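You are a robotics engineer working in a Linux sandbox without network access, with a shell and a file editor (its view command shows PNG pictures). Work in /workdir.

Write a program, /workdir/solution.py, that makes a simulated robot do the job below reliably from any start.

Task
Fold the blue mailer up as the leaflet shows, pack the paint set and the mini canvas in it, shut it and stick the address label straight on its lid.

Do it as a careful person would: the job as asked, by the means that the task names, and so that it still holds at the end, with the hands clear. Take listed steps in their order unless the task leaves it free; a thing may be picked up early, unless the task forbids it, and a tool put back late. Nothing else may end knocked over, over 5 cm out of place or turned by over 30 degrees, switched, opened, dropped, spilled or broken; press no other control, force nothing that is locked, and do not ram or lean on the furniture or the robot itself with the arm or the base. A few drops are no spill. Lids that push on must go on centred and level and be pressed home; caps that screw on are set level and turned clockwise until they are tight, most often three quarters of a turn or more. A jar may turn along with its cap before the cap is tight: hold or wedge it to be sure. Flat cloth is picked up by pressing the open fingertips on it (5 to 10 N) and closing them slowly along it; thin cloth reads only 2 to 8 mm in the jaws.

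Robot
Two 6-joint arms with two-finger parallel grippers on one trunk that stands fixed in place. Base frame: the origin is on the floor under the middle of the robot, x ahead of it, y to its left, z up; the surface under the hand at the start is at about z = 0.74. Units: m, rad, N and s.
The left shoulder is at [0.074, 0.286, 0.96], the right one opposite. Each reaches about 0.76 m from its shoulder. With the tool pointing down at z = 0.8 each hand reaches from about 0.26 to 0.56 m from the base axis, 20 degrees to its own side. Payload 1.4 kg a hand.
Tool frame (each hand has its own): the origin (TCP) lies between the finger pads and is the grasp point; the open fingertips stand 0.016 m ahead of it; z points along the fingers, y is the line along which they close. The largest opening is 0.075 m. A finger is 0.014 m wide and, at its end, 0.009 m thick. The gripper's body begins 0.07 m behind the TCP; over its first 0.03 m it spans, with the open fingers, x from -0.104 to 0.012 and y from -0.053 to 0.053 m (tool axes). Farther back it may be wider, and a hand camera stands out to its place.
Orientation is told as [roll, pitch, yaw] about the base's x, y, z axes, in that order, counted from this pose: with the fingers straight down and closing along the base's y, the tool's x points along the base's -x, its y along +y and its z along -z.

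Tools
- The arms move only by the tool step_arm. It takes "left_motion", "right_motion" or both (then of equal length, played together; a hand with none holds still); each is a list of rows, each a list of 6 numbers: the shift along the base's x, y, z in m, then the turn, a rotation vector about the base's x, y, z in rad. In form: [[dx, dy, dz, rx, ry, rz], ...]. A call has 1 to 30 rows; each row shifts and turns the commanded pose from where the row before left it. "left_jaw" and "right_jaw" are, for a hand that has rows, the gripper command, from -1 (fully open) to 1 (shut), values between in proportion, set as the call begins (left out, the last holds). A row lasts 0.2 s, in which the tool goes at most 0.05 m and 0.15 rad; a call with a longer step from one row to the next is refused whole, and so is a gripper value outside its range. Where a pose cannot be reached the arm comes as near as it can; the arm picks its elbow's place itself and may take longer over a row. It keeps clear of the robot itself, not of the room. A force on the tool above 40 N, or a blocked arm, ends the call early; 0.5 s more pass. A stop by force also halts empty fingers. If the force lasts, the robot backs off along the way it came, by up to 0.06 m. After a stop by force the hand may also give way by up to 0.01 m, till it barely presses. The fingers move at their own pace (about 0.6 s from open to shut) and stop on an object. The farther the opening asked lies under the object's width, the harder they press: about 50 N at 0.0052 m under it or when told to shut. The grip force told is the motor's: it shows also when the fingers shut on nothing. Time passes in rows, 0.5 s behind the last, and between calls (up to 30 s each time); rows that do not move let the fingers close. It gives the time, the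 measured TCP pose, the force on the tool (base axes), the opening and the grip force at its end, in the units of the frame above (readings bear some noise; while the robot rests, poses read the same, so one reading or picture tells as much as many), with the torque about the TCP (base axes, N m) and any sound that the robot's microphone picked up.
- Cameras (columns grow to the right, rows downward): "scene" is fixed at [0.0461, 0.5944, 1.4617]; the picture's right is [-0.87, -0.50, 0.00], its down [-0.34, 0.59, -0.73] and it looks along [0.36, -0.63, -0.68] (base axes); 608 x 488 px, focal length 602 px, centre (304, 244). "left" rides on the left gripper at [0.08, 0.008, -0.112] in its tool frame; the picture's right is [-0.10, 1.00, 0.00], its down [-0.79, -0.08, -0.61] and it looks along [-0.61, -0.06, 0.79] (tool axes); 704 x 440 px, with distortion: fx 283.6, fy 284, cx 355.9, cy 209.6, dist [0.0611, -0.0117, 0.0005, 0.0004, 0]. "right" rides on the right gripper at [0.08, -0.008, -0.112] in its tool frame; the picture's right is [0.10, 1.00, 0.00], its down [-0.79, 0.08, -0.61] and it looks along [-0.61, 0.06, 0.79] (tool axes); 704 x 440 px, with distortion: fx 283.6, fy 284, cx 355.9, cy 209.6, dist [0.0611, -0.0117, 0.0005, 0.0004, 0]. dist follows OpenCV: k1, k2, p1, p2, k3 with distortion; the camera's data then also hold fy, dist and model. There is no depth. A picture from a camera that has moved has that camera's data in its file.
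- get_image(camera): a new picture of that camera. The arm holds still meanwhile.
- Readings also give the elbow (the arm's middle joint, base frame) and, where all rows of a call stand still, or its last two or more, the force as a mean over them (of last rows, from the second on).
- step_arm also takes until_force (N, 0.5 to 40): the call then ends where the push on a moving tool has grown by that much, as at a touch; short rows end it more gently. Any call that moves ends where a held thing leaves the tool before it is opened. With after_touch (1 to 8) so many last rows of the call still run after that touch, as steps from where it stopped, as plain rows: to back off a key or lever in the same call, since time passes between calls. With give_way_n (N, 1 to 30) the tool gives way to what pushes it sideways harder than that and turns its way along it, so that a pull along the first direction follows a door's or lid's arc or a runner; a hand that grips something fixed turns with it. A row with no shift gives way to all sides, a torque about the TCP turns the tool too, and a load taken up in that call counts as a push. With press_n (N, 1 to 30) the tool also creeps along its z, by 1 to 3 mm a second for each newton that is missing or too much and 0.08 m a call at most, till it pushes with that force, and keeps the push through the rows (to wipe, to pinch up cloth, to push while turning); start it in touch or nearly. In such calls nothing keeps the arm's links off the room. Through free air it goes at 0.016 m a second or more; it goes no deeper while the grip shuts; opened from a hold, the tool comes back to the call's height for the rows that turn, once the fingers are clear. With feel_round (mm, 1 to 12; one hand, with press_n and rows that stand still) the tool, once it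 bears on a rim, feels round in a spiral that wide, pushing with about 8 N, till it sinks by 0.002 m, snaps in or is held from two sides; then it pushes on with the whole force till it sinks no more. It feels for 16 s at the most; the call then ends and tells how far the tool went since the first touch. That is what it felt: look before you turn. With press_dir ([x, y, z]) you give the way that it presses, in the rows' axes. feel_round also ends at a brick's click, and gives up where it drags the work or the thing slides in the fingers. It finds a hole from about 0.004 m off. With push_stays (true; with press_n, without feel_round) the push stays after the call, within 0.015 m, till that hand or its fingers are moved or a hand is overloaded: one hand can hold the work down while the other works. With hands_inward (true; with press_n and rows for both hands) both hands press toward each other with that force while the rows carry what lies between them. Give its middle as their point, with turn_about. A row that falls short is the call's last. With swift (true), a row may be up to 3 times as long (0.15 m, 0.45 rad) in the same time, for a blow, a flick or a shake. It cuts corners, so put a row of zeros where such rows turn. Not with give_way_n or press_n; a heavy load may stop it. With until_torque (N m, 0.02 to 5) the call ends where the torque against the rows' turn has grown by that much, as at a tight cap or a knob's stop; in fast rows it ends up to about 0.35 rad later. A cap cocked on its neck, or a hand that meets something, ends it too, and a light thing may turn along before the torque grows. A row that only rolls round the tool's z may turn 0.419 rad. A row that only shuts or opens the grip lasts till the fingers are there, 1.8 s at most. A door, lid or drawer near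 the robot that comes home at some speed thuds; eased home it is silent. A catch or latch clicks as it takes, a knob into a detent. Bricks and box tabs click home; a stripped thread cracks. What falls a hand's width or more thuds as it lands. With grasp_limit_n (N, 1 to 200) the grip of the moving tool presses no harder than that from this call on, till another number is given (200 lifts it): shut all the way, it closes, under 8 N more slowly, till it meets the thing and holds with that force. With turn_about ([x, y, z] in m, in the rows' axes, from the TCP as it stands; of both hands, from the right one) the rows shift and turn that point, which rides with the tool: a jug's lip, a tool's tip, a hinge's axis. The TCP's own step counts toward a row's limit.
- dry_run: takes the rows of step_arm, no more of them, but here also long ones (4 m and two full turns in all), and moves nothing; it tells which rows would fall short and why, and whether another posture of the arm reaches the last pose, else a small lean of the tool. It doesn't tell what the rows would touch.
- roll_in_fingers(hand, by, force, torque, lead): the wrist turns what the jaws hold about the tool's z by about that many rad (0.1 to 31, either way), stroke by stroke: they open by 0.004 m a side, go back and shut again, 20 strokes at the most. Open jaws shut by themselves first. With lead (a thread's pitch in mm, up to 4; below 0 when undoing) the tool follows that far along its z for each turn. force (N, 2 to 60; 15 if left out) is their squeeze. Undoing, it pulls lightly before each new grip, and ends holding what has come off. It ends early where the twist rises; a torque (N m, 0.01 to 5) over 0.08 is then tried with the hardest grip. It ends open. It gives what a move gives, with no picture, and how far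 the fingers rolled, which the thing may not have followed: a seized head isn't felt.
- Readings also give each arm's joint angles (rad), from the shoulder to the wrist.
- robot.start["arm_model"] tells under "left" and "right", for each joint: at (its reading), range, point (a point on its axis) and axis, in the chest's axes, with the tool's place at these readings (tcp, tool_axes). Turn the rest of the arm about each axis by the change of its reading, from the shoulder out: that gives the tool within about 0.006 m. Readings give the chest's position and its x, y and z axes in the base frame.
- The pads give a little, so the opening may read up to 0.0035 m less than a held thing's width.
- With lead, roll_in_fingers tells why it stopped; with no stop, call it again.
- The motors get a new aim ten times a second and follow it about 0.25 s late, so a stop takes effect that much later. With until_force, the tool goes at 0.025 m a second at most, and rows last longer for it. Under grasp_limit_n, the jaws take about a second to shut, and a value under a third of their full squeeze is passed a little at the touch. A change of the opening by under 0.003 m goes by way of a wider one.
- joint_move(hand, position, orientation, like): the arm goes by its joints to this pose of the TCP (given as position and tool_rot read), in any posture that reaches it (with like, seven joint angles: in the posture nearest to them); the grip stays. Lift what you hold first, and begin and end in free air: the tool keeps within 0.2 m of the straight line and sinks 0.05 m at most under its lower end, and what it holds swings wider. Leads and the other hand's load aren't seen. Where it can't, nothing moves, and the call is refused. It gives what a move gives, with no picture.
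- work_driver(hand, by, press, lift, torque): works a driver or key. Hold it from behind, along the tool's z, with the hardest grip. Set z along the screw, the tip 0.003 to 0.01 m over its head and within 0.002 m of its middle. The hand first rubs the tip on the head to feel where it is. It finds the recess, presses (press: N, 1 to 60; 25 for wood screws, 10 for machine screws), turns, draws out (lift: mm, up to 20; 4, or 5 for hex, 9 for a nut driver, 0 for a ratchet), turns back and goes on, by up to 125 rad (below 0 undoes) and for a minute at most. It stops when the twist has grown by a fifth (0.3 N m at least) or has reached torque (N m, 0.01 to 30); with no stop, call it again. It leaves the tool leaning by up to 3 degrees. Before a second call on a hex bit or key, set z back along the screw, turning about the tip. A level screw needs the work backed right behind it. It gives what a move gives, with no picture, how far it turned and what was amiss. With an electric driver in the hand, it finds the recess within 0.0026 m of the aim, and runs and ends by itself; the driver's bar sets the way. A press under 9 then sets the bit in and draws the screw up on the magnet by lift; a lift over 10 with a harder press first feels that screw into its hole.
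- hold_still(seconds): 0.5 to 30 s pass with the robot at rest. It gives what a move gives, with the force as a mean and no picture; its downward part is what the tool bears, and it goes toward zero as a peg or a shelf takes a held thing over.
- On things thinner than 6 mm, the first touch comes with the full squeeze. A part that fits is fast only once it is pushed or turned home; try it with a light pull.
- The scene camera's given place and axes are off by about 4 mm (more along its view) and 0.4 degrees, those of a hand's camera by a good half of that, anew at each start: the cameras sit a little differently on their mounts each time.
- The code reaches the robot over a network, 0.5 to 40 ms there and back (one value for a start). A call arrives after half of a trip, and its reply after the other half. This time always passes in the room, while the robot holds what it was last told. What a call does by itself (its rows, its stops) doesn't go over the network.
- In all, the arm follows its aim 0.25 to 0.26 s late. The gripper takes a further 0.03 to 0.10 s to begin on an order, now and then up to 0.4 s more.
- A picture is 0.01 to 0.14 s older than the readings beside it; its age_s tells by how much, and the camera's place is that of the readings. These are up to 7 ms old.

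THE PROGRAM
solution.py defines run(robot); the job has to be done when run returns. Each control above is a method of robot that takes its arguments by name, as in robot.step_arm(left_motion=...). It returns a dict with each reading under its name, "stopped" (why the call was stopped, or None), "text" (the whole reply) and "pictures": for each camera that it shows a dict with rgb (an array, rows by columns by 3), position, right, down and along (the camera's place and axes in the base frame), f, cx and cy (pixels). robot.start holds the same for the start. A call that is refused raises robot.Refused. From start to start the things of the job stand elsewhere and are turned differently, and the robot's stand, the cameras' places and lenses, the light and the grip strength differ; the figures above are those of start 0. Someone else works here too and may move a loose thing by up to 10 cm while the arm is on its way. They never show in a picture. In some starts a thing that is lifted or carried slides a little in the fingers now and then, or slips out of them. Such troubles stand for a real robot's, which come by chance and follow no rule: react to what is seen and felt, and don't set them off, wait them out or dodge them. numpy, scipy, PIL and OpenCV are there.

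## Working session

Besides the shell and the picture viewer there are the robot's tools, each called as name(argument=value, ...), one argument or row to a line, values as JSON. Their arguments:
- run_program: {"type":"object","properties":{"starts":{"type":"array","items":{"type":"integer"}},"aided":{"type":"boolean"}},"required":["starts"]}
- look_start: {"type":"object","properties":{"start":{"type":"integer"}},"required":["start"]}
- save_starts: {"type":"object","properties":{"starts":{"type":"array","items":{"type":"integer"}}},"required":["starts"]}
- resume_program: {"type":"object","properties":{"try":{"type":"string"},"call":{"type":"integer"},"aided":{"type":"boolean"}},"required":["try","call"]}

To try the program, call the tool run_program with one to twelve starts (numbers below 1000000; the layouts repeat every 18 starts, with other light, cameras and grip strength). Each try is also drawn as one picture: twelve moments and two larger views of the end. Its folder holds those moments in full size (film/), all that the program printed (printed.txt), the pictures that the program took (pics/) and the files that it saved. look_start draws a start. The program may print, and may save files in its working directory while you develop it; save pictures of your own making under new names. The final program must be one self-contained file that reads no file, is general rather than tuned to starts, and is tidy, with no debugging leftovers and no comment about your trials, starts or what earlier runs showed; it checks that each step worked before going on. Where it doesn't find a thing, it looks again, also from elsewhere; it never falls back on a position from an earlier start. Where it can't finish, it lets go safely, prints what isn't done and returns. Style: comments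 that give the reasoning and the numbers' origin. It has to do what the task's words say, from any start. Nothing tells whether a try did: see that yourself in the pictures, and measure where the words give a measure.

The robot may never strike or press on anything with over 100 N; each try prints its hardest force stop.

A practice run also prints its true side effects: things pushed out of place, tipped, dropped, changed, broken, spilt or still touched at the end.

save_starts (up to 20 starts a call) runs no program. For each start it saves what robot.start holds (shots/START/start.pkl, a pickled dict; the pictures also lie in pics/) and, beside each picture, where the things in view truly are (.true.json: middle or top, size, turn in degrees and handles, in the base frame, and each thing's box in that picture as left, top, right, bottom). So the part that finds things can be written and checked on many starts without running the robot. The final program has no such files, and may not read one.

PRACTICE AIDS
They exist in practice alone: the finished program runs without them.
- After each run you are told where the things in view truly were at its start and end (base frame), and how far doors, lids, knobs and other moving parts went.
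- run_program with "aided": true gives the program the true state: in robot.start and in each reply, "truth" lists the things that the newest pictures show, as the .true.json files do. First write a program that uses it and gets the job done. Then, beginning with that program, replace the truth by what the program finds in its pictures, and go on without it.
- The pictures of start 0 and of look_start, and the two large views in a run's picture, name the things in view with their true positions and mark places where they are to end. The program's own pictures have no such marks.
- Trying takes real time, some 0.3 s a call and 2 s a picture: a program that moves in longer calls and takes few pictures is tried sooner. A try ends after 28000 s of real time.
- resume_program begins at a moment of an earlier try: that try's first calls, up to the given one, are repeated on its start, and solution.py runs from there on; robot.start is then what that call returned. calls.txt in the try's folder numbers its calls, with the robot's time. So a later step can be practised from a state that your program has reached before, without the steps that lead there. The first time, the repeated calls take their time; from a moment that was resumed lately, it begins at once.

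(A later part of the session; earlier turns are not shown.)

```bash
cd /workdir; cat src/bench.py src/fold.py x.py
```

```text
class Bench:
    """The robot with what it knows of the table and the mailer."""

    def __init__(self, rig, room, mailer):
        self.rig, self.room, self.mailer = rig, room, mailer
        self.arms = list(rig.arms.values())

    def other(self, arm):
        return self.rig.right if arm is self.rig.left else self.rig.left

    def clear(self, arm, poses, shape):
        """The clearance of each pose from the room, the robot and the mailer."""
        balls = arm.kin.shape(np.array(poses), shape)
        other = self.other(arm)
        beside = other.kin.shape(other.aim, hand_shape(other.opening))
        return np.min([self.room.gap(balls), self.mailer.gap(balls),
                       [gap_between(b, beside) for b in balls], 0.02 + arm.kin.margin(arm.kin.posture(np.array(poses)))],
                      0)

    def travel(self, arm, target, width=None):
        """To a pose through free air: by the joints, lifted and drawn back as far as it takes."""
        shape = hand_shape(max(arm.opening, width or 0))
        start, end = arm.kin.posture(arm.aim), arm.kin.posture(target)
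        if arm.kin.margin(end) < 0:
            raise Trouble(f"the {arm.hand} hand can't reach {np.round(target[:3, 3], 3)}")
        start = arm.q if np.isnan(start).any() else start
        share = np.linspace(0, 1, 21)
        direct = [arm.kin.forward(start + s * (end - start))[0] for s in share]
        direct = [between(arm.aim @ inv(direct[0]) @ T, T, s) for s, T in zip(share, direct)]
        bulge = np.minimum(1, 5 * np.minimum(share, 1 - share))
        best = (-np.inf, None)
        for up, back, out in DETOURS:
            path = [shifted(T, b * np.array([-back, arm.side * out, up])) for b, T in zip(bulge, direct)]
            gaps = self.clear(arm, path, shape)
            spare = (gaps - np.minimum(0.02, np.interp(share, [0, 0.2, 0.8, 1], [gaps[0], 0.02, 0.02, gaps[-1]]))).min()
            if spare > best[0] + 0.002:
                best = (spare, path)
            if spare > -0.002:
                break
        if best[0] < -0.018:
            raise Trouble(f"the {arm.hand} hand finds no free way")
        self.rig.play({arm: thinned(best[1], 0.25)}, None if width is None else {arm: width})

    def park(self, *arms):
        for arm in arms or self.arms:
            if np.linalg.norm(arm.aim - parked(arm)) > 0.01:
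                self.travel(arm, parked(arm))

    def slide(self, arm, way, stations):
        """Takes the mailer by a standing flap and slides it through some stations."""
        rig, start = self.rig, stations[0]
        above, grasp = way.poses
        self.park(self.other(arm))
        self.travel(arm, start @ above, 0.03)
        rig.move({arm: start @ grasp}, speed=0.12)
        rig.grip({arm: 0}, grasp_limit_n=30)
        held = 0.001 < arm.opening < 0.006
        if held:
            rig.play({arm: thinned([shifted(S @ grasp, 0.002 * EZ) for S in stations] + [stations[-1] @ grasp], 0.12)})
            self.mailer = self.mailer.moved(stations[-1])
        rig.grip({arm: 0.03})
        rig.move({arm: self.mailer.T @ above}, speed=0.15)
        return held

    def arrange(self, steps):
        """Slides the mailer, if need be, to where one of some steps can be done; gives that step and its plan."""
        for attempt in range(8):
            choices = [Choice(step, self, self.mailer.T[None]) for step in steps]
            here, step = max(((c.best(0), c.step) for c in choices), key=lambda o: o[0][0])
            if here[0] > (GOOD if attempt == 0 else 0.009):
                return step, here[1:]
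            routes = Routes(self)
            reached = np.flatnonzero(np.isfinite(routes.cost))
            choices = [Choice(step, self, routes.stations[reached]) for step in steps]
            # A station counts by the steps that it serves well, less the trouble of getting there.
            worth = lambda value: np.where(value > TIGHT, np.minimum(value / (1.5 * GOOD), 1) ** 2, 0)
            total = lambda worths: worths.max(0) + 0.25 * worths.sum(0)
            hope = total(np.array([worth(c.value) for c in choices])) - routes.cost[reached] / 300
            best = (-np.inf, None, None)
            for k in np.argsort(-hope)[:400]:
                if hope[k] < best[0] + 0.03:
                    break
                values = np.array([c.best(k)[0] for c in choices])
                score = total(worth(values)) - routes.cost[reached[k]] / 300
                if values.max() > TIGHT and score > best[0]:
                    best = (score, reached[k], values)
            if best[1] is None:
                raise Trouble("there is no room to " + steps[0].name)
            if best[1] == routes.first:
                return step, here[1:]
            debug('station', routes.stations[best[1]][:2, 3], round(math.degrees(yaw_of(routes.stations[best[1]]))), best[2] * 1000, routes.cost[best[1]])
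            (arm, way), stations, _ = routes.first_stroke(best[1])
            self.slide(arm, way, stations)
            self.look(arm)
        raise Trouble("the mailer can't be brought into place to " + steps[0].name)

    def do(self, steps):
        """Does some steps in the order that their places suggest."""
        steps = list(steps)
        while steps:
            step, (arm, way, holder, hold) = self.arrange(steps)
            debug('--', step.name, arm.hand, {k: v for k, v in way.__dict__.items() if k not in ('poses', 'shape')}, hold and hold.key)
            if holder is None:
                self.park(self.other(arm))
            step.run(self, arm, way, holder, hold)
            steps.remove(step)

    def press(self, arm, hold, force):
        """Holds the mailer down with shut fingertips."""
        above, T = self.mailer.T @ hold.poses
        if self.clear(arm, [above, T], SHUT_HAND).min() < -1 or gap_between(
                arm.kin.shape(T, SHUT_HAND), self.other(arm).kin.shape(self.other(arm).aim, OPEN_HAND)) < 0.04:
            self.park(self.other(arm))
        self.travel(arm, above, 0)
        self.rig.move({arm: shifted(T, -0.012 * T[:3, 2])}, speed=0.15)
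        self.rig.move({arm: [shifted(T, -0.003 * EZ), arm.loaded(T, -force * EZ)]}, speed=0.06)
        arm.retreat = [T, above]

    def let_go(self, arm):
        self.rig.move({arm: arm.retreat}, speed=0.15)


# Ways round: how far up, back to the robot and out to the arm's own side; the shortest first.
DETOURS = sorted(itertools.product((0, 0.03, 0.06, 0.1, 0.15), (0, 0.04, 0.08, -0.04), (0, 0.06, 0.12)),
                 key=np.linalg.norm)


def thinned(poses, speed):
    """Rows at a steady speed along closely spaced poses."""
    length = np.cumsum([0] + [rows_between(A, B, speed) + 1e-6 for A, B in zip(poses, poses[1:])])
    places = np.interp(np.linspace(0, length[-1], math.ceil(length[-1]) + 1)[1:], length, np.arange(len(poses)))
    return [between(poses[min(int(s), len(poses) - 2)], poses[min(int(s), len(poses) - 2) + 1],
                    s - min(int(s), len(poses) - 2)) for s in places]


def straddle(crease, inner, lean, width, flip):
    """The hand with its jaws across a crease: the inner pad's tip at (outward, up), leaning inward by lean degrees."""
    R = rot(-math.radians(lean) * EY)
    return crease @ tool(np.array([inner[0], 0, inner[1]]) + R[:, 0] * width / 2, -R[:, 2], flip * R[:, 0])


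def standing(crease, at, lean, width, flip, above=0.0):
    """The same with the inner finger standing on the card; as it leans it rolls onto its tip's far corner."""
    turn, thick = math.radians(lean), 0.0076
    inner = (at - thick * (1 - math.cos(turn)), CARD / 2 + above + thick * max(0, math.sin(turn)))
    return straddle(crease, inner, lean, width, flip)


SLANTS = [(0, 0)] + list(itertools.product(range(0, 360, 45), (17, 32)))


def floor_holds(m, states, spots, slants=SLANTS, facings=range(0, 360, 45)):
    """Ways to hold the mailer down with shut fingertips, clear of the panels in all these states."""
    keys = list(itertools.product(spots, slants, facings))
    poses = np.array([m.touching(*spot, m.leaning(*slant, facing), 1) for spot, slant, facing in keys])
    above = poses @ pose([0, 0, -0.1])
    gap = np.min([state.gap(placed(poses, upper(SHUT_HAND, 0.012))) for state in states]
                 + [m.gap(placed(poses @ pose([0, 0, -d]), SHUT_HAND)) for d in (0.03, 0.06, 0.1)], 0)
    return [Way([A, T], SHUT_HAND, key[1][1] * 1e-4 + max(0, 0.009 - g), key=key)
            for A, T, key, g in zip(above, poses, keys, gap) if g > 0.005]


class Crease(Step):
    """Folds a flap of the flat blank with one hand.

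    One finger holds the card down at the crease, the other takes the flap's cut edge by friction, and the hand
    rocks. Each stroke leaves the flap steeper, until the edge slides up the pad and the jaws shut on the flap.
    """
    ROCK = 42   # less gains too little a stroke against the card's spring-back

    def __init__(self, flap, length, places, goal=None):
        self.flap, self.length, self.places, self.goal = flap, length / 1000, places, goal
        self.name = f"crease the {flap if isinstance(flap, str) else flap[0]} flap"

    def states(self, m):
        return [m, m.folded({self.flap: 90})]

    def ways(self, m):
        ways = []
        for along, flip in itertools.product(self.places, (1, -1)):
            C = m.crease(self.flap, along)
            poses = [standing(C, -0.01, 0, 0.075, flip, 0.075), standing(C, -0.004, 0, 0.075, flip),
                     standing(C, -0.004, self.ROCK, 0.075, flip), standing(C, -0.004, self.ROCK, 0, flip)]
            if self.goal:
                poses.append(standing(C, -0.048, 30, 0.04, flip))
            balls = [placed(T, upper(OPEN_HAND if k < 3 else SHUT_HAND, 0.03)) for k, T in enumerate(poses)]
            if m.gap(np.vstack(balls), [self.flap]) > 0.006:
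                ways.append(Way(poses, OPEN_HAND, along=along, flip=flip))
        self.support = [1000 * apply(m.crease(self.flap, along), [out, 0, 0])[:2]
                        for along in self.places for out in (-0.015, 0.02)]
        return ways

    def run(self, bench, arm, way, *_):
        rig = bench.rig

        def aim(lean, width, force=0, above=0.0, at=-0.004):
            C = bench.mailer.crease(self.flap, way.along)
            T = standing(C, at, lean, width, way.flip, above)
            return arm.loaded(T, -force * EZ, apply(C, [at - 0.004, 0, CARD / 2]) if lean >= 0 else None)

        def rock(width, force):
            rig.move({arm: [aim(lean, width - 0.00012 * lean * (width > 0.01), force)
                            for lean in np.linspace(0, self.ROCK, 6)]}, speed=0.06)

        def come_back():
            rig.play({arm: [aim(self.ROCK, (arm.opening + 0.075) / 2, 10)] + [aim(self.ROCK, 0.075, 5)] * 2},
                     {arm: 0.075})
            rig.move({arm: [aim(self.ROCK, 0.075, 0, 0.004), aim(self.ROCK / 2, 0.075, 0, 0.006),
                            aim(0, 0.075, 0, 0.008)]}, speed=0.1)

        bench.travel(arm, bench.mailer.T @ way.poses[0], 0.075)
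        for _ in range(7):
            rest = bench.mailer.angles[self.flap]
            width = self.length * math.cos(math.radians(rest)) + 0.004
            wide = min(0.075, width + 0.012)
            # On the flat card the outer finger must reach down to the table, 3 mm under the inner one.
            lean, at = -3.5 if rest < 10 else 0, -0.004 - (wide - width) / 2
            rig.move({arm: aim(lean, wide, 0, 0.008, at)}, speed=0.15, jaws={arm: wide})
            rig.move({arm: [aim(lean, wide, 0, -0.002, at), aim(lean, wide, 14, 0, at)]}, speed=0.08)
            rig.play({arm: [aim(lean, width, 14)]}, {arm: width - 0.001}, grasp_limit_n=30)
            for _ in range(6):
                ask, before = width - 0.012, width
                rig.play({arm: [aim(lean, (width + ask) / 2 if rest > 25 else width, 16)] * 2}, {arm: ask},
                         grasp_limit_n=11 if rest < 25 else 16)
                width = arm.opening
                if width < 0.7 * self.length or (width > before - 0.003 and arm.squeeze > 7):
                    break
            if width < 0.7 * self.length:
                for width in np.linspace(width, 0, 4)[1:]:
                    rig.play({arm: [aim(0, max(width, CARD), 10, at=-0.004 if width else -0.002)] * 2}, {arm: width},
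                             grasp_limit_n=25)
                rock(CARD, 14)
                rig.move({arm: [aim(lean, CARD, 10) for lean in (20, 0, -15)]}, speed=0.1)
                rig.play({arm: [aim(-15, 0.03, 0, 0.008, -0.012)] * 2}, {arm: 0.03})
                rig.move({arm: aim(0, 0.075, 0, 0.008, -0.03)}, jaws={arm: 0.075})
            else:
                rock(width, 20)
                come_back()
            bench.look(arm)
            if bench.mailer.angles[self.flap] > 57:
                break
        else:
            raise Trouble("a flap doesn't stay up")
        if self.goal:
            self.fold_over(bench, arm, way)
        rig.move({arm: shifted(arm.aim, 0.075 * EZ)}, speed=0.15)
        bench.look(arm)

    def fold_over(self, bench, arm, way):
        """The inner finger holds the card down farther in, and the outer one pushes the flap over toward it."""
        rig, C = bench.rig, bench.mailer.crease(self.flap, way.along)
        rest = math.radians(bench.mailer.angles[self.flap])
        at = -min(0.048, 0.07 - self.length * math.cos(rest))
        hinge = np.array([at - 0.0076, CARD / 2])

        def aim(angle):
            """The outer fingertip on the flap, 0.035 m from the crease."""
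            turn = math.radians(angle)
            tip = 0.035 * np.array([math.cos(turn), math.sin(turn)]) + CARD / 2 * np.array([math.sin(turn), -math.cos(turn)])
            chord = tip - hinge
            lean = math.atan2(chord[1], chord[0])
            width = np.linalg.norm(chord) - 0.0076
            T = standing(C, at, math.degrees(lean), width, way.flip)
            return arm.loaded(T, -14 * EZ, apply(C, [hinge[0], 0, hinge[1]])), width

        rig.move({arm: [standing(C, at, 0, 0.075, way.flip, 0.008), standing(C, at, 0, 0.075, way.flip, -0.002),
                        arm.loaded(standing(C, at, 0, 0.075, way.flip), -12 * EZ)]}, speed=0.08, jaws={arm: 0.075})
        for angle in np.arange(self.goal, 80, -12)[::-1]:
            T, width = aim(angle)
            rig.move({arm: T}, speed=0.08, jaws={arm: width}, grasp_limit_n=40)
            debug_look(bench, arm, angle, width)
        rig.robot.hold_still(seconds=5)
        for angle in (self.goal - 20, 120, 100):
            T, width = aim(angle)
            rig.move({arm: T}, speed=0.1, jaws={arm: width})
        rig.move({arm: standing(C, at, 5, 0.075, way.flip, 0.005)}, speed=0.1, jaws={arm: 0.075})


class BackWall(Step):
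    """Lifts the lid by its flap, takes hold of the lid itself and pushes the back wall over with it."""
    name = "fold the back wall"
    support = [(0, 0), (0, 49), (0, -30)]
    LIFT = [(0, 90), (20, 68), (40, 46), (60, 24), (80, 0)]                # back wall, tuck flap
    PUSH = np.array([(80, 0), (92, -18), (105, -36), (120, -55), (141, -78), (160, -92)])   # back wall, lid
    GOAL = 141   # beyond this the ears' roots meet the side flaps

    def pushed(self, m, angle):
        return m.folded({"back": angle, "lid": np.interp(angle, *self.PUSH.T), "tuck": 0})

    def states(self, m):
        return [m.folded({"back": b, "lid": 0, "tuck": t}) for b, t in self.LIFT] + [
            self.pushed(m, 110), self.pushed(m, self.GOAL), m.folded({"back": 76, "lid": -40, "tuck": 15})]

    def holds(self, m):
        # Only a slot is left between the two walls, so the fingers stand with their thin way across it.
        slants = [(math.degrees(math.atan2(v, u)), math.hypot(u, v)) for u in (-30, -15, 0, 15, 30) for v in (-11, -18)]
        return floor_holds(m, self.states(m), [("floor", u, v) for u in (-45, -15, 15, 45) for v in (-10, -18)], slants,
                           (0, 180))

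    def ways(self, m):
        ways = []
        for u, flip, tilt in itertools.product((-25, 25), (1, -1), (0, -20, 20)):
            first = m.grasping("tuck", u, 210, flip, tilt)
            lift = [m.folded({"back": b, "lid": 0, "tuck": t}).grasping("tuck", u, 210, flip, tilt) for b, t in self.LIFT]
            push = [self.on_lid(m, b, u, 182, flip, tilt, bias) for b, bias in ((80, 22), (110, 0), (self.GOAL, 0))]
            last = self.on_lid(m, 95, u, 182, flip, tilt)
            poses = [shifted(first, -0.06 * first[:3, 2]), first] + lift[::2] + push + [shifted(last, -0.085 * last[:3, 2])]
            if self.pushed(m, 110).gap(placed(push[1], AJAR_HAND), ["lid", "tuck"]) > 0.004:
                ways.append(Way(poses, AJAR_HAND, abs(tilt) * 1e-4, u=u, flip=flip, tilt=tilt))
        return ways

    def on_lid(self, m, angle, u, v, flip, tilt, bias=0):
        """The grasp on the lid; bias turns the hand so that it bends the lid backward."""
        m = self.pushed(m, angle)
        return turn_about(m.at("lid", 0, v + 10), m.way("lid", -1, 0, 0), math.radians(bias)) @ m.grasping(
            "lid", u, v, flip, tilt)

    def run(self, bench, arm, way, holder, hold):
        rig, m = bench.rig, bench.mailer
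        how = (way.flip, way.tilt)
        bench.press(holder, hold, 16)
        bench.travel(arm, m.T @ way.poses[0], 0.03)
        rig.move({arm: m.T @ way.poses[1]}, speed=0.1)
        rig.grip({arm: 0}, grasp_limit_n=200)
        rig.move({arm: [m.folded({"back": b, "lid": 0, "tuck": t}).grasping("tuck", way.u, 210, *how)
                        for b, t in self.LIFT]}, speed=0.1)
        debug_look(bench, arm, 'lifted')
        rig.grip({arm: 0.008})
        rig.move({arm: self.on_lid(m, 80, way.u, 182, *how)}, speed=0.06)
        rig.grip({arm: 0})
        debug_look(bench, arm, 'deep')
        wall = 0.0592

        def tips():
            return apply(inv(m.crease("back")), tip_of(arm.now()))[[0, 2]]

        depth = np.linalg.norm(tips()) - wall + 0.001
        v = 108.2 + 1000 * depth

        def wall_angle():
            bend = math.acos(np.clip((tips() @ tips() - wall ** 2 - depth ** 2) / (2 * wall * depth), -1, 1))
            return math.degrees(math.atan2(*tips()[::-1]) + math.atan2(depth * math.sin(bend), wall + depth * math.cos(bend)))

        def aim(angle, bias=0):
            """With the load that the two creases put on the hand."""
            now = self.pushed(m, angle)
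            bend = -now.angles["lid"]
            twist = crease_moment(0.157, bend)
            push = (crease_moment(0.17, angle) + twist) / wall * now.way("back", 0, 0, 1)
            return arm.loaded(self.on_lid(m, angle, way.u, v, *how, bias), 0.7 * push, now.at("lid", way.u, 108.2),
                              0.7 * twist * now.way("lid", -1, 0, 0))

        # Wall and lid are in line and could give either way: pull them taut and bend the lid back first.
        taut = -0.004 * self.on_lid(m, 80, way.u, v, *how)[:3, 2]
        rig.move({arm: [shifted(self.on_lid(m, 80, way.u, v, *how, bias), taut) for bias in (0, 22)]}, speed=0.08)
        debug_look(bench, arm, 'bias')
        angle = 122
        rig.move({arm: [aim(92, 18), aim(105, 10), aim(angle, 3)]}, speed=0.06)
        for _ in range(6):
            debug_look(bench, arm, angle, wall_angle())
            if wall_angle() > self.GOAL - 1.5:
                break
            angle = min(angle + 0.8 * (self.GOAL - wall_angle()), 150)
            rig.move({arm: [aim(angle)] * 2}, speed=0.06)
        rig.robot.hold_still(seconds=5)
        rig.move({arm: [self.on_lid(m, angle, way.u, v, *how) for angle in (130, 110)]
                  + [m.folded({"back": 85, "lid": -40}).grasping("lid", way.u, v, *how)]}, speed=0.08)
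        rig.grip({arm: 0.02})
        rig.move({arm: shifted(arm.aim, -0.085 * arm.aim[:3, 2])}, speed=0.15)
        bench.let_go(holder)
        bench.look(arm)

def short(n):
    w=n[12:].split(); s={'left':-1,'right':1}.get(w[0])
    k=' '.join(w[1:] if s else w); k={'front wall':'front','back wall':'back','tuck flap':'tuck','lid wing':'wing','outer wall':'outer','wall top':'top','inner wall':'inner'}.get(k,k)
    return (k,s) if s else k
def debug(*a): print(*[round(v,3) if isinstance(v,float) else v for v in a])
def peek(b,arm=None):
    r=b.rig.robot; n0=r.n
    for c in ['scene']+([arm.hand] if arm else []): b.rig.look(c)
    for v in r.truth.values():
        if v['n']>n0: v['n']=r.n
    return r.truth['blue mailer']
def debug_look(b,arm,*a):
    m=peek(b,arm); M=b.mailer.T
    debug('  ',*a,(tip_of(inv(M)@arm.now())*1000).round(1),(arm.force@M[:3,:3]).round(0),round(arm.opening*1000,1),round(arm.squeeze),b.rig.robot.angles(),m['centre'][:2],m['yaw'],m['tilt'] or '',b.rig.reply.get('stopped') or '')
def true_look(b,arm=None):
    m=peek(b,arm); r=b.rig.robot; yaw=np.radians(m['yaw']); B=b.mailer.T
    if np.cos(yaw)*B[0,0]+np.sin(yaw)*B[1,0]<0: yaw+=np.pi
    b.mailer=Mailer(b.G@on_table(*m['centre'][:2],yaw),b.mailer.angles|{short(n):t['now'] for n,t in r.truth.items() if 'now' in t and t['n']==r.n})
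    debug('   look',r.angles(),m['centre'][:2],m['yaw'],m['tilt'] or '','' if m['n']==r.n else 'OLD')
Bench.look=true_look
def room10():
    c=Room.cells(); h=np.zeros(Room.SHAPE); h=np.where(c[...,0]>0.59,np.minimum(0.3,0.02+(c[...,0]-0.59)*3),h); h[c[...,1]<-0.50]=0.18
    room=Room(h,c[...,0]>0.19)
    bx=lambda x,y,a,s: (pose([x,y,TABLE+s[2]/2],rot(np.radians(a)*EZ)),np.array(s)/2)
    room.set_things([bx(0.39,0.245,0,(0.145,0.12,0.076)),bx(0.496,-0.4,36,(0.11,0.038,0.018)),bx(0.255,-0.41,147,(0.076,0.051,0.017))]); return room
def begin(robot):
    rig,ex=restore(robot); b=Bench(rig,room10(),Mailer(ex['B'],ex.get('angles'))); b.G=ex['G']
    for a in b.arms: a.read(robot.start)
    b.look(); return b,rig,rig.left,rig.right
def keep(b,name): mark(b.rig,name,B=b.mailer.T,G=b.G,angles=b.mailer.angles)
def creases():
    return [Crease('front',59.2,(-30,30),141),Crease('tuck',52.3,(-25,25))]+[Crease(('inner',s),57.9,(-22,22)) for s in (1,-1)]+[Crease(('wing',s),51,(163.7,),165) for s in (1,-1)]
```

```bash
cd /workdir; cat src/blank.py src/survey.py src/dev.py build.py t7.py t8.py st.py lg.py fs.py
```

```text
CARD = 0.003
# The right half of the blank's outline (mm): x along the floor, y towards the lid.
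HALF_OUTLINE = np.array([
    (0, -98), (7, -101), (10, -108.2), (85, -108.2), (88, -105.6), (105.6, -104.4), (131, -89.8), (131, -55),
    (128, -52), (131, -50.3), (149.4, -50.3), (149.4, -46), (154, -46), (212, -43), (212, -9), (215, -7),
    (215, 7), (212, 9), (212, 43), (154, 46), (149.4, 46), (149.4, 50.3), (131, 50.3), (128, 52), (131, 55),
    (131, 89.8), (105.6, 104.4), (88, 105.6), (85, 108.2), (79, 109.5), (90, 113.2), (103, 121.2), (116, 134.3),
    (128, 150), (128, 177.4), (79.8, 195.4), (79.4, 202.5), (73.6, 203), (73.7, 235), (71, 243), (66.3, 249.3),
    (59.6, 253.5), (52, 255.3), (0, 255.3)]) / 1000
OUTLINE = np.vstack([HALF_OUTLINE, (HALF_OUTLINE * [-1, 1])[-2:0:-1]])


def edge_points(polygon, step=0.004, shortest=0.012):
    """Points along a counter-clockwise polygon, clear of its corners, and their outward normals."""
    points, normals = [], []
    for a, b in zip(polygon, np.roll(polygon, -1, 0)):
        length = np.linalg.norm(b - a)
        if length >= shortest:
            t = (b - a) / length
            for s in np.linspace(0.003, length - 0.003, int((length - 0.006) / step) + 1):
                points.append([*(a + t * s), 0])
                normals.append([t[1], -t[0], 0])
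    return np.array(points), np.array(normals)


RIM, RIM_NORMALS = edge_points(OUTLINE)


def match_rim(camera, T, blank, reach):
    """Where the flat blank's rim shows against the table, up to reach pixels from where it is expected.

    Gives the rim's points (blank frame), the pixels found and the direction in which each was sought.
    """
    normals = RIM_NORMALS @ blank[:3, :3].T
    # Where the cut face is turned to the camera, its lower edge borders on the table.
    facing = ((T[:3, 3] - apply(blank, RIM)) * normals).sum(1) > 0
    local = RIM + np.where(facing, 0, CARD)[:, None] * EZ
    points = apply(blank, local)
    p = camera.project(points, T)
    t = camera.project(points + 0.001 * np.cross(EZ, normals), T) - p
    n = np.c_[t[:, 1], -t[:, 0]]
    n /= np.linalg.norm(n, axis=1)[:, None] + 1e-9
    n *= np.sign(((camera.project(points + 0.001 * normals, T) - p) * n).sum(1))[:, None]
    s = np.arange(-reach - 4, reach + 4.01, 0.5)
    pixels = p[:, None] + s[None, :, None] * n[:, None]
    blue, chroma = sample(camera.blue, pixels), sample(camera.chroma, pixels)
    good = (blue[:, :-16] > 0.22) & (blue[:, 16:] < -0.03) & camera.inside(pixels[:, 8:-8], 4)
    drop = (chroma[:, 6:-10] - chroma[:, 10:-6]) * good
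    best = np.argmax(drop * (1 - 0.3 * np.abs(s[8:-8]) / reach), 1)
    ok = good[np.arange(len(best)), best]
    window = best[:, None] + np.arange(2, 15)
    weight = np.maximum(-np.diff(np.take_along_axis(chroma, window, 1)), 0) ** 2
    offset = (weight * (s[window][:, :-1] + 0.25)).sum(1) / (weight.sum(1) + 1e-6)
    return local[ok], (p + offset[:, None] * n)[ok], n[ok]


def card_evidence(camera):
    """+1 where the picture shows blue card, -1 where it shows the table, else 0."""
    return (camera.blue > 0.22).astype(np.float32) - (camera.blue < -0.03)


def table_map(camera, image, cell, corner, shape, z=TABLE):
    """An image as seen from straight above; rows run along x, columns along y."""
    points = np.dstack([*(np.indices(shape) * cell + np.reshape(corner, (2, 1, 1))), np.full(shape, z)])
    pixels = camera.project(points)
    seen = camera.inside(pixels) & ((points - camera.T[:3, 3]) @ camera.T[:3, 2] > 0.05)
    return (sample(image, pixels).T * seen.T).T


def find_blank(cameras):
    """The flat blank's pose to within a centimetre or two, and how well it fits (0 to 1)."""
    cell, corner, half = 0.006, np.array([-0.2, -0.7]), 48
    evidence = sum(table_map(c, card_evidence(c), cell, corner, (200, 234)) for c in cameras)
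    evidence = np.clip(evidence, -1, 1)
    best = (0.0, None)
    for yaw in np.radians(np.arange(0, 360, 3)):
        inside = np.zeros((2 * half + 1,) * 2, np.uint8)
        corners = (OUTLINE @ rot(yaw * EZ)[:2, :2].T / cell + half)[:, ::-1]
        cv2.fillPoly(inside, [np.round(corners * 16).astype(np.int32)], 1, shift=4)
        # Card inside the outline counts for it, card in a band round it against it.
        template = 2.0 * inside - cv2.dilate(inside, np.ones((9, 9)))
        score = cv2.matchTemplate(evidence, template.astype(np.float32), cv2.TM_CCORR) / np.abs(template).sum()
        at = np.unravel_index(score.argmax(), score.shape)
        if score[at] > best[0]:
            best = (score[at], on_table(*(corner + (np.array(at) + half) * cell), yaw))
    return best[1], best[0]


GRID = np.array([(x, y, 0) for x in np.arange(-0.24, 0.24, 0.01) for y in np.arange(-0.14, 0.29, 0.01)])
GRID_SIGN = np.array([cv2.pointPolygonTest(OUTLINE.astype(np.float32), (x, y), False) for x, y, _ in GRID])


def locate_camera(camera, blank, doubt):
    """The camera's pose against the flat blank, with its covariance; None if too little of the rim shows.

    The pose that the camera comes with may be off by doubt (rad).
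    """
    evidence = cv2.GaussianBlur(card_evidence(camera), (0, 0), 2)
    points = apply(blank, GRID)

    def overlap(T):
        pixels = camera.project(points, T)
        return (sample(evidence, pixels) * camera.inside(pixels)) @ GRID_SIGN

    T = camera.T
    for span in (doubt, doubt / 3):
        turns = itertools.product(np.linspace(-span, span, 7), np.linspace(-span, span, 7), (-span / 2, 0, span / 2))
        T = max((T @ pose(axes=rot(turn)) for turn in turns), key=overlap)
    for reach in (14, 9, 5, 3, 2):
        local, pixels, normals = match_rim(camera, T, blank, reach)
        if len(local) < 60:
            return None
        # The seventh unknown is how far blur makes the card seem to spread (pixels).
        x, errors, information = least_squares(
            lambda x: np.r_[((camera.project(apply(blank, local), nudged(T, x[:6])) - pixels) * normals).sum(1) + x[6],
                            8 * (x[6] + 0.55)], np.zeros(7), 1e-6, reach / 5, 2)
        T = nudged(T, x[:6])
    camera.dbg=(x[6],np.median(np.abs(errors)),len(errors))
    if np.median(np.abs(errors)) > 0.6:
        return None
    # The rim's errors go together along each edge, so a pixel each; the rest is the joints' play.
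    return inv(blank) @ T, np.linalg.inv(information)[:6, :6] + np.diag([0.0003] * 3 + [0.001] * 3) ** 2


def parked(arm):
    """Out of the cameras' way, above everything that stands on the table."""
    return pose([0.25, arm.side * 0.42, 0.98], DOWN)


def attitude(arm, yaw=0, outward=0, back=0):
    """Tool axes: turned inward by yaw, the wrist then leaning to its own side and to the robot (degrees)."""
    lean = np.radians([-arm.side * outward, -back, 0])
    return rot(lean) @ rot(np.radians(-arm.side * yaw) * EZ) @ DOWN


# The attitudes span those in which the hands later work; every other one is taken from higher up.
SURVEY_ATTITUDES = [(0, 0, 0), (0, 25, -15), (0, 45, 0), (-45, 35, 0), (-70, 15, 10), (-45, 0, 0), (0, -20, 10),
                    (0, 0, 35), (45, 30, 25), (85, 0, 30), (90, 35, 0), (90, 0, 0), (45, 15, -20), (40, 0, 0)]


def survey_pose(arm, lens, blank, axes, clearance):
    """The pose in this attitude from which the hand's camera sees most of the blank's rim."""
    height = TABLE + clearance - (OPEN_HAND[:, :3] @ axes.T)[:, 2].min()
    rim = apply(blank, RIM[::4])
    # The leaflet stands just behind the blank.
    farthest = max(0.50, rim[:, 0].max())
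    options = []
    for x, y in itertools.product(np.arange(0.22, 0.47, 0.03), np.arange(-0.08, 0.27, 0.03)):
        T = pose([x, arm.side * y, height], axes)
        shape = placed(T, OPEN_HAND)
        if shape[:, 0].max() < farthest and gap_to_box(shape, *PLATE) > 0.04:
            pixels = lens.project(rim, T @ arm.mount)
            # The gripper hides the picture's lower half; a view from nearer the middle is sharper.
            seen = lens.inside(pixels, 15) & (pixels[:, 1] < 250)
            options.append((-seen.mean() + 0.5 * np.linalg.norm(T[:2, 3] - rim[:, :2].mean(0)), x, y, T))
    for *_, T in sorted(options)[:25]:
        if arm.kin.margin(arm.kin.posture(T)) > 0.08:
            return T
    return None


def fit_calibration(rig, sightings, blank):
    """Both arms' calibrations and the blank's pose, from camera poses that were seen against the blank."""
    arms = list(rig.arms.values())
    size = len(Arm.SPREAD)
    weights = {id(c): c.arm.weight(c.q) for c, _, _ in sightings if c.arm}
    whiten = [np.linalg.inv(np.linalg.cholesky(covariance)) for _, _, covariance in sightings]

    def unpack(z):
        fixes = {arm: Arm.USUAL + Arm.SPREAD * z[3 + k * size:3 + (k + 1) * size] for k, arm in enumerate(arms)}
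        return on_table(*(np.r_[blank[:2, 3], yaw_of(blank)] + 0.05 * z[:3])), fixes

    def errors(z):
        place, fixes = unpack(z)
        out = [z]
        for (camera, seen, _), W in zip(sightings, whiten):
            arm, T = camera.arm, camera.given
            if arm:
                T = arm.correction(camera.q, fixes[arm], weights[id(camera)]) @ camera.reading @ arm.lens(fixes[arm])
            d = inv(place @ seen) @ T
            out.append(W @ np.r_[d[:3, 3], cv2.Rodrigues(d[:3, :3])[0].ravel()])
        return np.concatenate(out)

    z, left_over, _ = least_squares(errors, np.zeros(3 + 2 * size), 1e-3, 4.0, 3)
    place, fixes = unpack(z)
    for arm in arms:
        command = arm.solve(arm.aim)[0]
        arm.fix = fixes[arm]
        arm.aim = arm.correction(arm.q) @ command
    return place, left_over[len(z):].reshape(-1, 6)


def calibrate(rig):
    """Finds the flat blank and uses it as the target on which both arms are calibrated."""
    arms = list(rig.arms.values())
    cameras = [Camera(p) for p in rig.robot.start["pictures"].values()]
    rig.swing({arm: parked(arm) for arm in arms})
    scene = rig.look("scene")
    blank, quality = find_blank(cameras + [scene])
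    if quality < 0.5:
        raise Trouble("the flat mailer isn't to be seen")
    sightings = []
    found = locate_camera(scene, blank, 0.02)
    if found:
        sightings.append((scene, found[0], found[1] + np.diag([0.004, 0.004, 0.008, 0.007, 0.007, 0.007]) ** 2))
    for arm in arms:
        lens = Camera(rig.robot.start["pictures"][arm.hand])
        for k, angles in enumerate(SURVEY_ATTITUDES):
            # 0.1 m clears the label feeder, the tallest thing near the blank.
            T = survey_pose(arm, lens, blank, attitude(arm, *angles), 0.15 - 0.05 * (k % 4 > 0))
            if T is None:
                print('no pose',arm.hand,angles)
                continue
            rig.swing({arm: T})
            camera = rig.look(arm.hand)
            found = locate_camera(camera, blank, 0.12)
            if found:
                sightings.append((camera, *found))
        rig.swing({arm: parked(arm)})
    blank, errors = fit_calibration(rig, sightings, blank)
    return blank, sightings


import pickle,base64,builtins,traceback
np.set_printoptions(precision=2,suppress=True,linewidth=200)
_out=open('out.txt','w')
def print(*a): builtins.print(*a,file=_out,flush=True)
class Rec:
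    """development only: records all replies"""
    def __init__(s, robot):
        s.r=robot; s.start=robot.start; s.Refused=robot.Refused; s.log=[('start',{},robot.start)]; s.n=N0; s.truth={}; s.marks={}; s.last={}
        s.see(robot.start)
    def see(s,r):
        for t in r.get('truth',[]): s.truth[t['name']]=dict(t,n=s.n)
    def __getattr__(s,name):
        f=getattr(s.r,name)
        def g(**k):
            s.n+=1; r=f(**k); s.see(r)
            rr=dict(r,n=s.n)
            if 'pictures' in rr:
                rr['pictures']={c:dict(p,rgb=cv2.imencode('.png',np.asarray(p['rgb']))[1]) for c,p in rr['pictures'].items()}
            s.log.append((name,k,rr)); return r
        return g
    def angles(s):
        return ' '.join(f"{''.join(w[0] for w in n[12:].split())}={t['now']:.0f}" for n,t in sorted(s.truth.items()) if 'now' in t and t['n']==s.n and abs(t['now']-s.last.get(n,0))>1.5 and not s.last.update({n:t['now']}))
    def save(s): pickle.dump(s.log,open('log.pkl','wb'))
def mark(rig,name,**extra):
    r=rig.robot; d={h:{k:v for k,v in a.__dict__.items() if k!='kin'} for h,a in rig.arms.items()}
    r.marks[name]=dict(n=r.n,arms=d,kin={h:a.kin.__dict__ for h,a in rig.arms.items()},extra=extra)
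    r.marks[name]=pickle.loads(pickle.dumps(r.marks[name]))
    pickle.dump(r.marks,open('marks.pkl','wb')); print('== mark',name,r.n)
def restore(robot):
    rig=Rig.__new__(Rig); rig.robot=robot; rig.arms={}; rig.reply=robot.start
    for h in HANDS:
        a=Arm.__new__(Arm); a.__dict__.update(STATE['arms'][h]); a.kin=Kinematics.__new__(Kinematics); k=a.kin; k.__dict__.update(STATE['kin'][h]); rig.arms[h]=a
        k.zero,_,o=k.layout(k.tool); k.sense=np.sign([k.axes[0,2],1,1,1,k.axes[4]@o,k.axes[5]@k.tool[:3,2]])
    rig.left,rig.right=rig.arms['left'],rig.arms['right']
    rig.take(robot.start)
    for a in rig.arms.values():
        if np.linalg.norm(a.reading[:3,3]-a.command[:3,3])>0.004: print('anchor',a.hand,(a.reading[:3,3]-a.command[:3,3])*1000); rig.anchor(a)
    return rig,STATE['extra']
def run(robot):
    rec=Rec(robot)
    try: main(rec)
    except Exception: print(traceback.format_exc()); builtins.print('EXC')
    finally: rec.save()
import sys,pickle,base64
# build.py exp.py [run mark]
mods=[l.strip() for l in open('src/ORDER')]
s=''.join(open(f'src/{m}.py').read() for m in mods)
s+='\nN0=0\nSTATE=None\n'+open('src/dev.py').read()
if len(sys.argv)>2:
    m=pickle.load(open(f'runs/{sys.argv[2]}/marks.pkl','rb'))[sys.argv[3]]
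    s+=f"\nSTATE=pickle.loads(base64.b64decode({base64.b64encode(pickle.dumps(m))!r}))\nN0={m['n']}\n"
    print('resume',sys.argv[2],m['n'])
s+=open(sys.argv[1]).read()
compile(s,'solution.py','exec')
open('solution.py','w').write(s)
exec(open('st.py').read())
t=time.time(); b=Bench(rig,room10(),Mailer(on_table(0.345,-0.136,0))); print(time.time()-t)
def slide(arm,way,st): print('  slide',arm.hand,way.name,len(st)); b.mailer=b.mailer.moved(st[-1])
b.slide=slide; b.look=lambda a=None:None; b.park=lambda *a:None
Crease.run=lambda s,b,*a: setattr(b,'mailer',b.mailer.folded({s.flap:80 if s.goal else 66})) or print(round(time.time()-t))
BackWall.run=lambda s,b,*a: setattr(b,'mailer',s.states(b.mailer)[-1]) or print(round(time.time()-t))
b.do(creases()); b.do([BackWall()])
exec(open('st.py').read())
import cProfile,pstats
ang={'front':78,'tuck':66,('inner',1):66,('inner',-1):66,('wing',1):88,('wing',-1):88}
b=Bench(rig,room10(),Mailer(on_table(0.34,-0.105,np.radians(-25)),ang))
s=BackWall(); c=Choice(s,b,b.mailer.T[None]); print(len(c.ways),len(c.holds),c.space,c.work[...,0]*1000,(c.hold[...,0]>0.01).sum(1),c.best(0)[0])
print([h.key for h,v in zip(c.holds,c.hold[1,:,0]) if v>0.01])
cProfile.run('r=Routes(b)','/tmp/p'); pstats.Stats('/tmp/p').sort_stats('tottime').print_stats(8); print(len(r.stations),len(r.grasps))
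exec(open('lg.py').read()); exec(open('x.py').read())
start=pickle.load(open('shots/10/start.pkl','rb'))
class FakeRig: pass
rig=FakeRig(); L,R=rig.left,rig.right=Arm(start,'left'),Arm(start,'right'); rig.arms={'left':L,'right':R}
import pickle,sys,glob
exec(''.join(open(f'/workdir/src/{m.strip()}.py').read() for m in open('/workdir/src/ORDER')))
np.set_printoptions(precision=2,suppress=True,linewidth=200)
def load(run):
    L=pickle.load(open(f'/workdir/runs/{run}/log.pkl','rb'))
    for n,k,r in L:
        for c,p in r.get('pictures',{}).items():
            if p['rgb'].ndim<3: p['rgb']=cv2.imdecode(p['rgb'],1)
    return L
def grid(ims,cols,name='/workdir/pics/z.png'):
    h=max(i.shape[0] for i in ims); w=max(i.shape[1] for i in ims)
    ims=[np.pad(i,((0,h-i.shape[0]),(0,w-i.shape[1]),(0,0))) for i in ims]
    while len(ims)%cols: ims.append(ims[0]*0)
    cv2.imwrite(name,np.vstack([np.hstack(ims[i:i+cols]) for i in range(0,len(ims),cols)])[...,::-1])
exec(open('lg.py').read())
L=load(sys.argv[1])
for i,(n,k,r) in enumerate(L):
    if r.get('stopped'):
        for n,k,r in L[max(1,i-3):i+2]:
            if n!='step_arm': continue
            h='left' if 'left_motion' in k else 'right'
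            print(r['n'],h,len(k[h+'_motion']),{a:(round(b,2) if isinstance(b,float) else b) for a,b in k.items() if 'motion' not in a},np.sum(k[h+'_motion'],0)[:3]*1000,r[h+'_ft_force'],r[h+'_opening'],r[h+'_gripper_force'],r[h+'_position'],(r['stopped'] or '')[:70])
```

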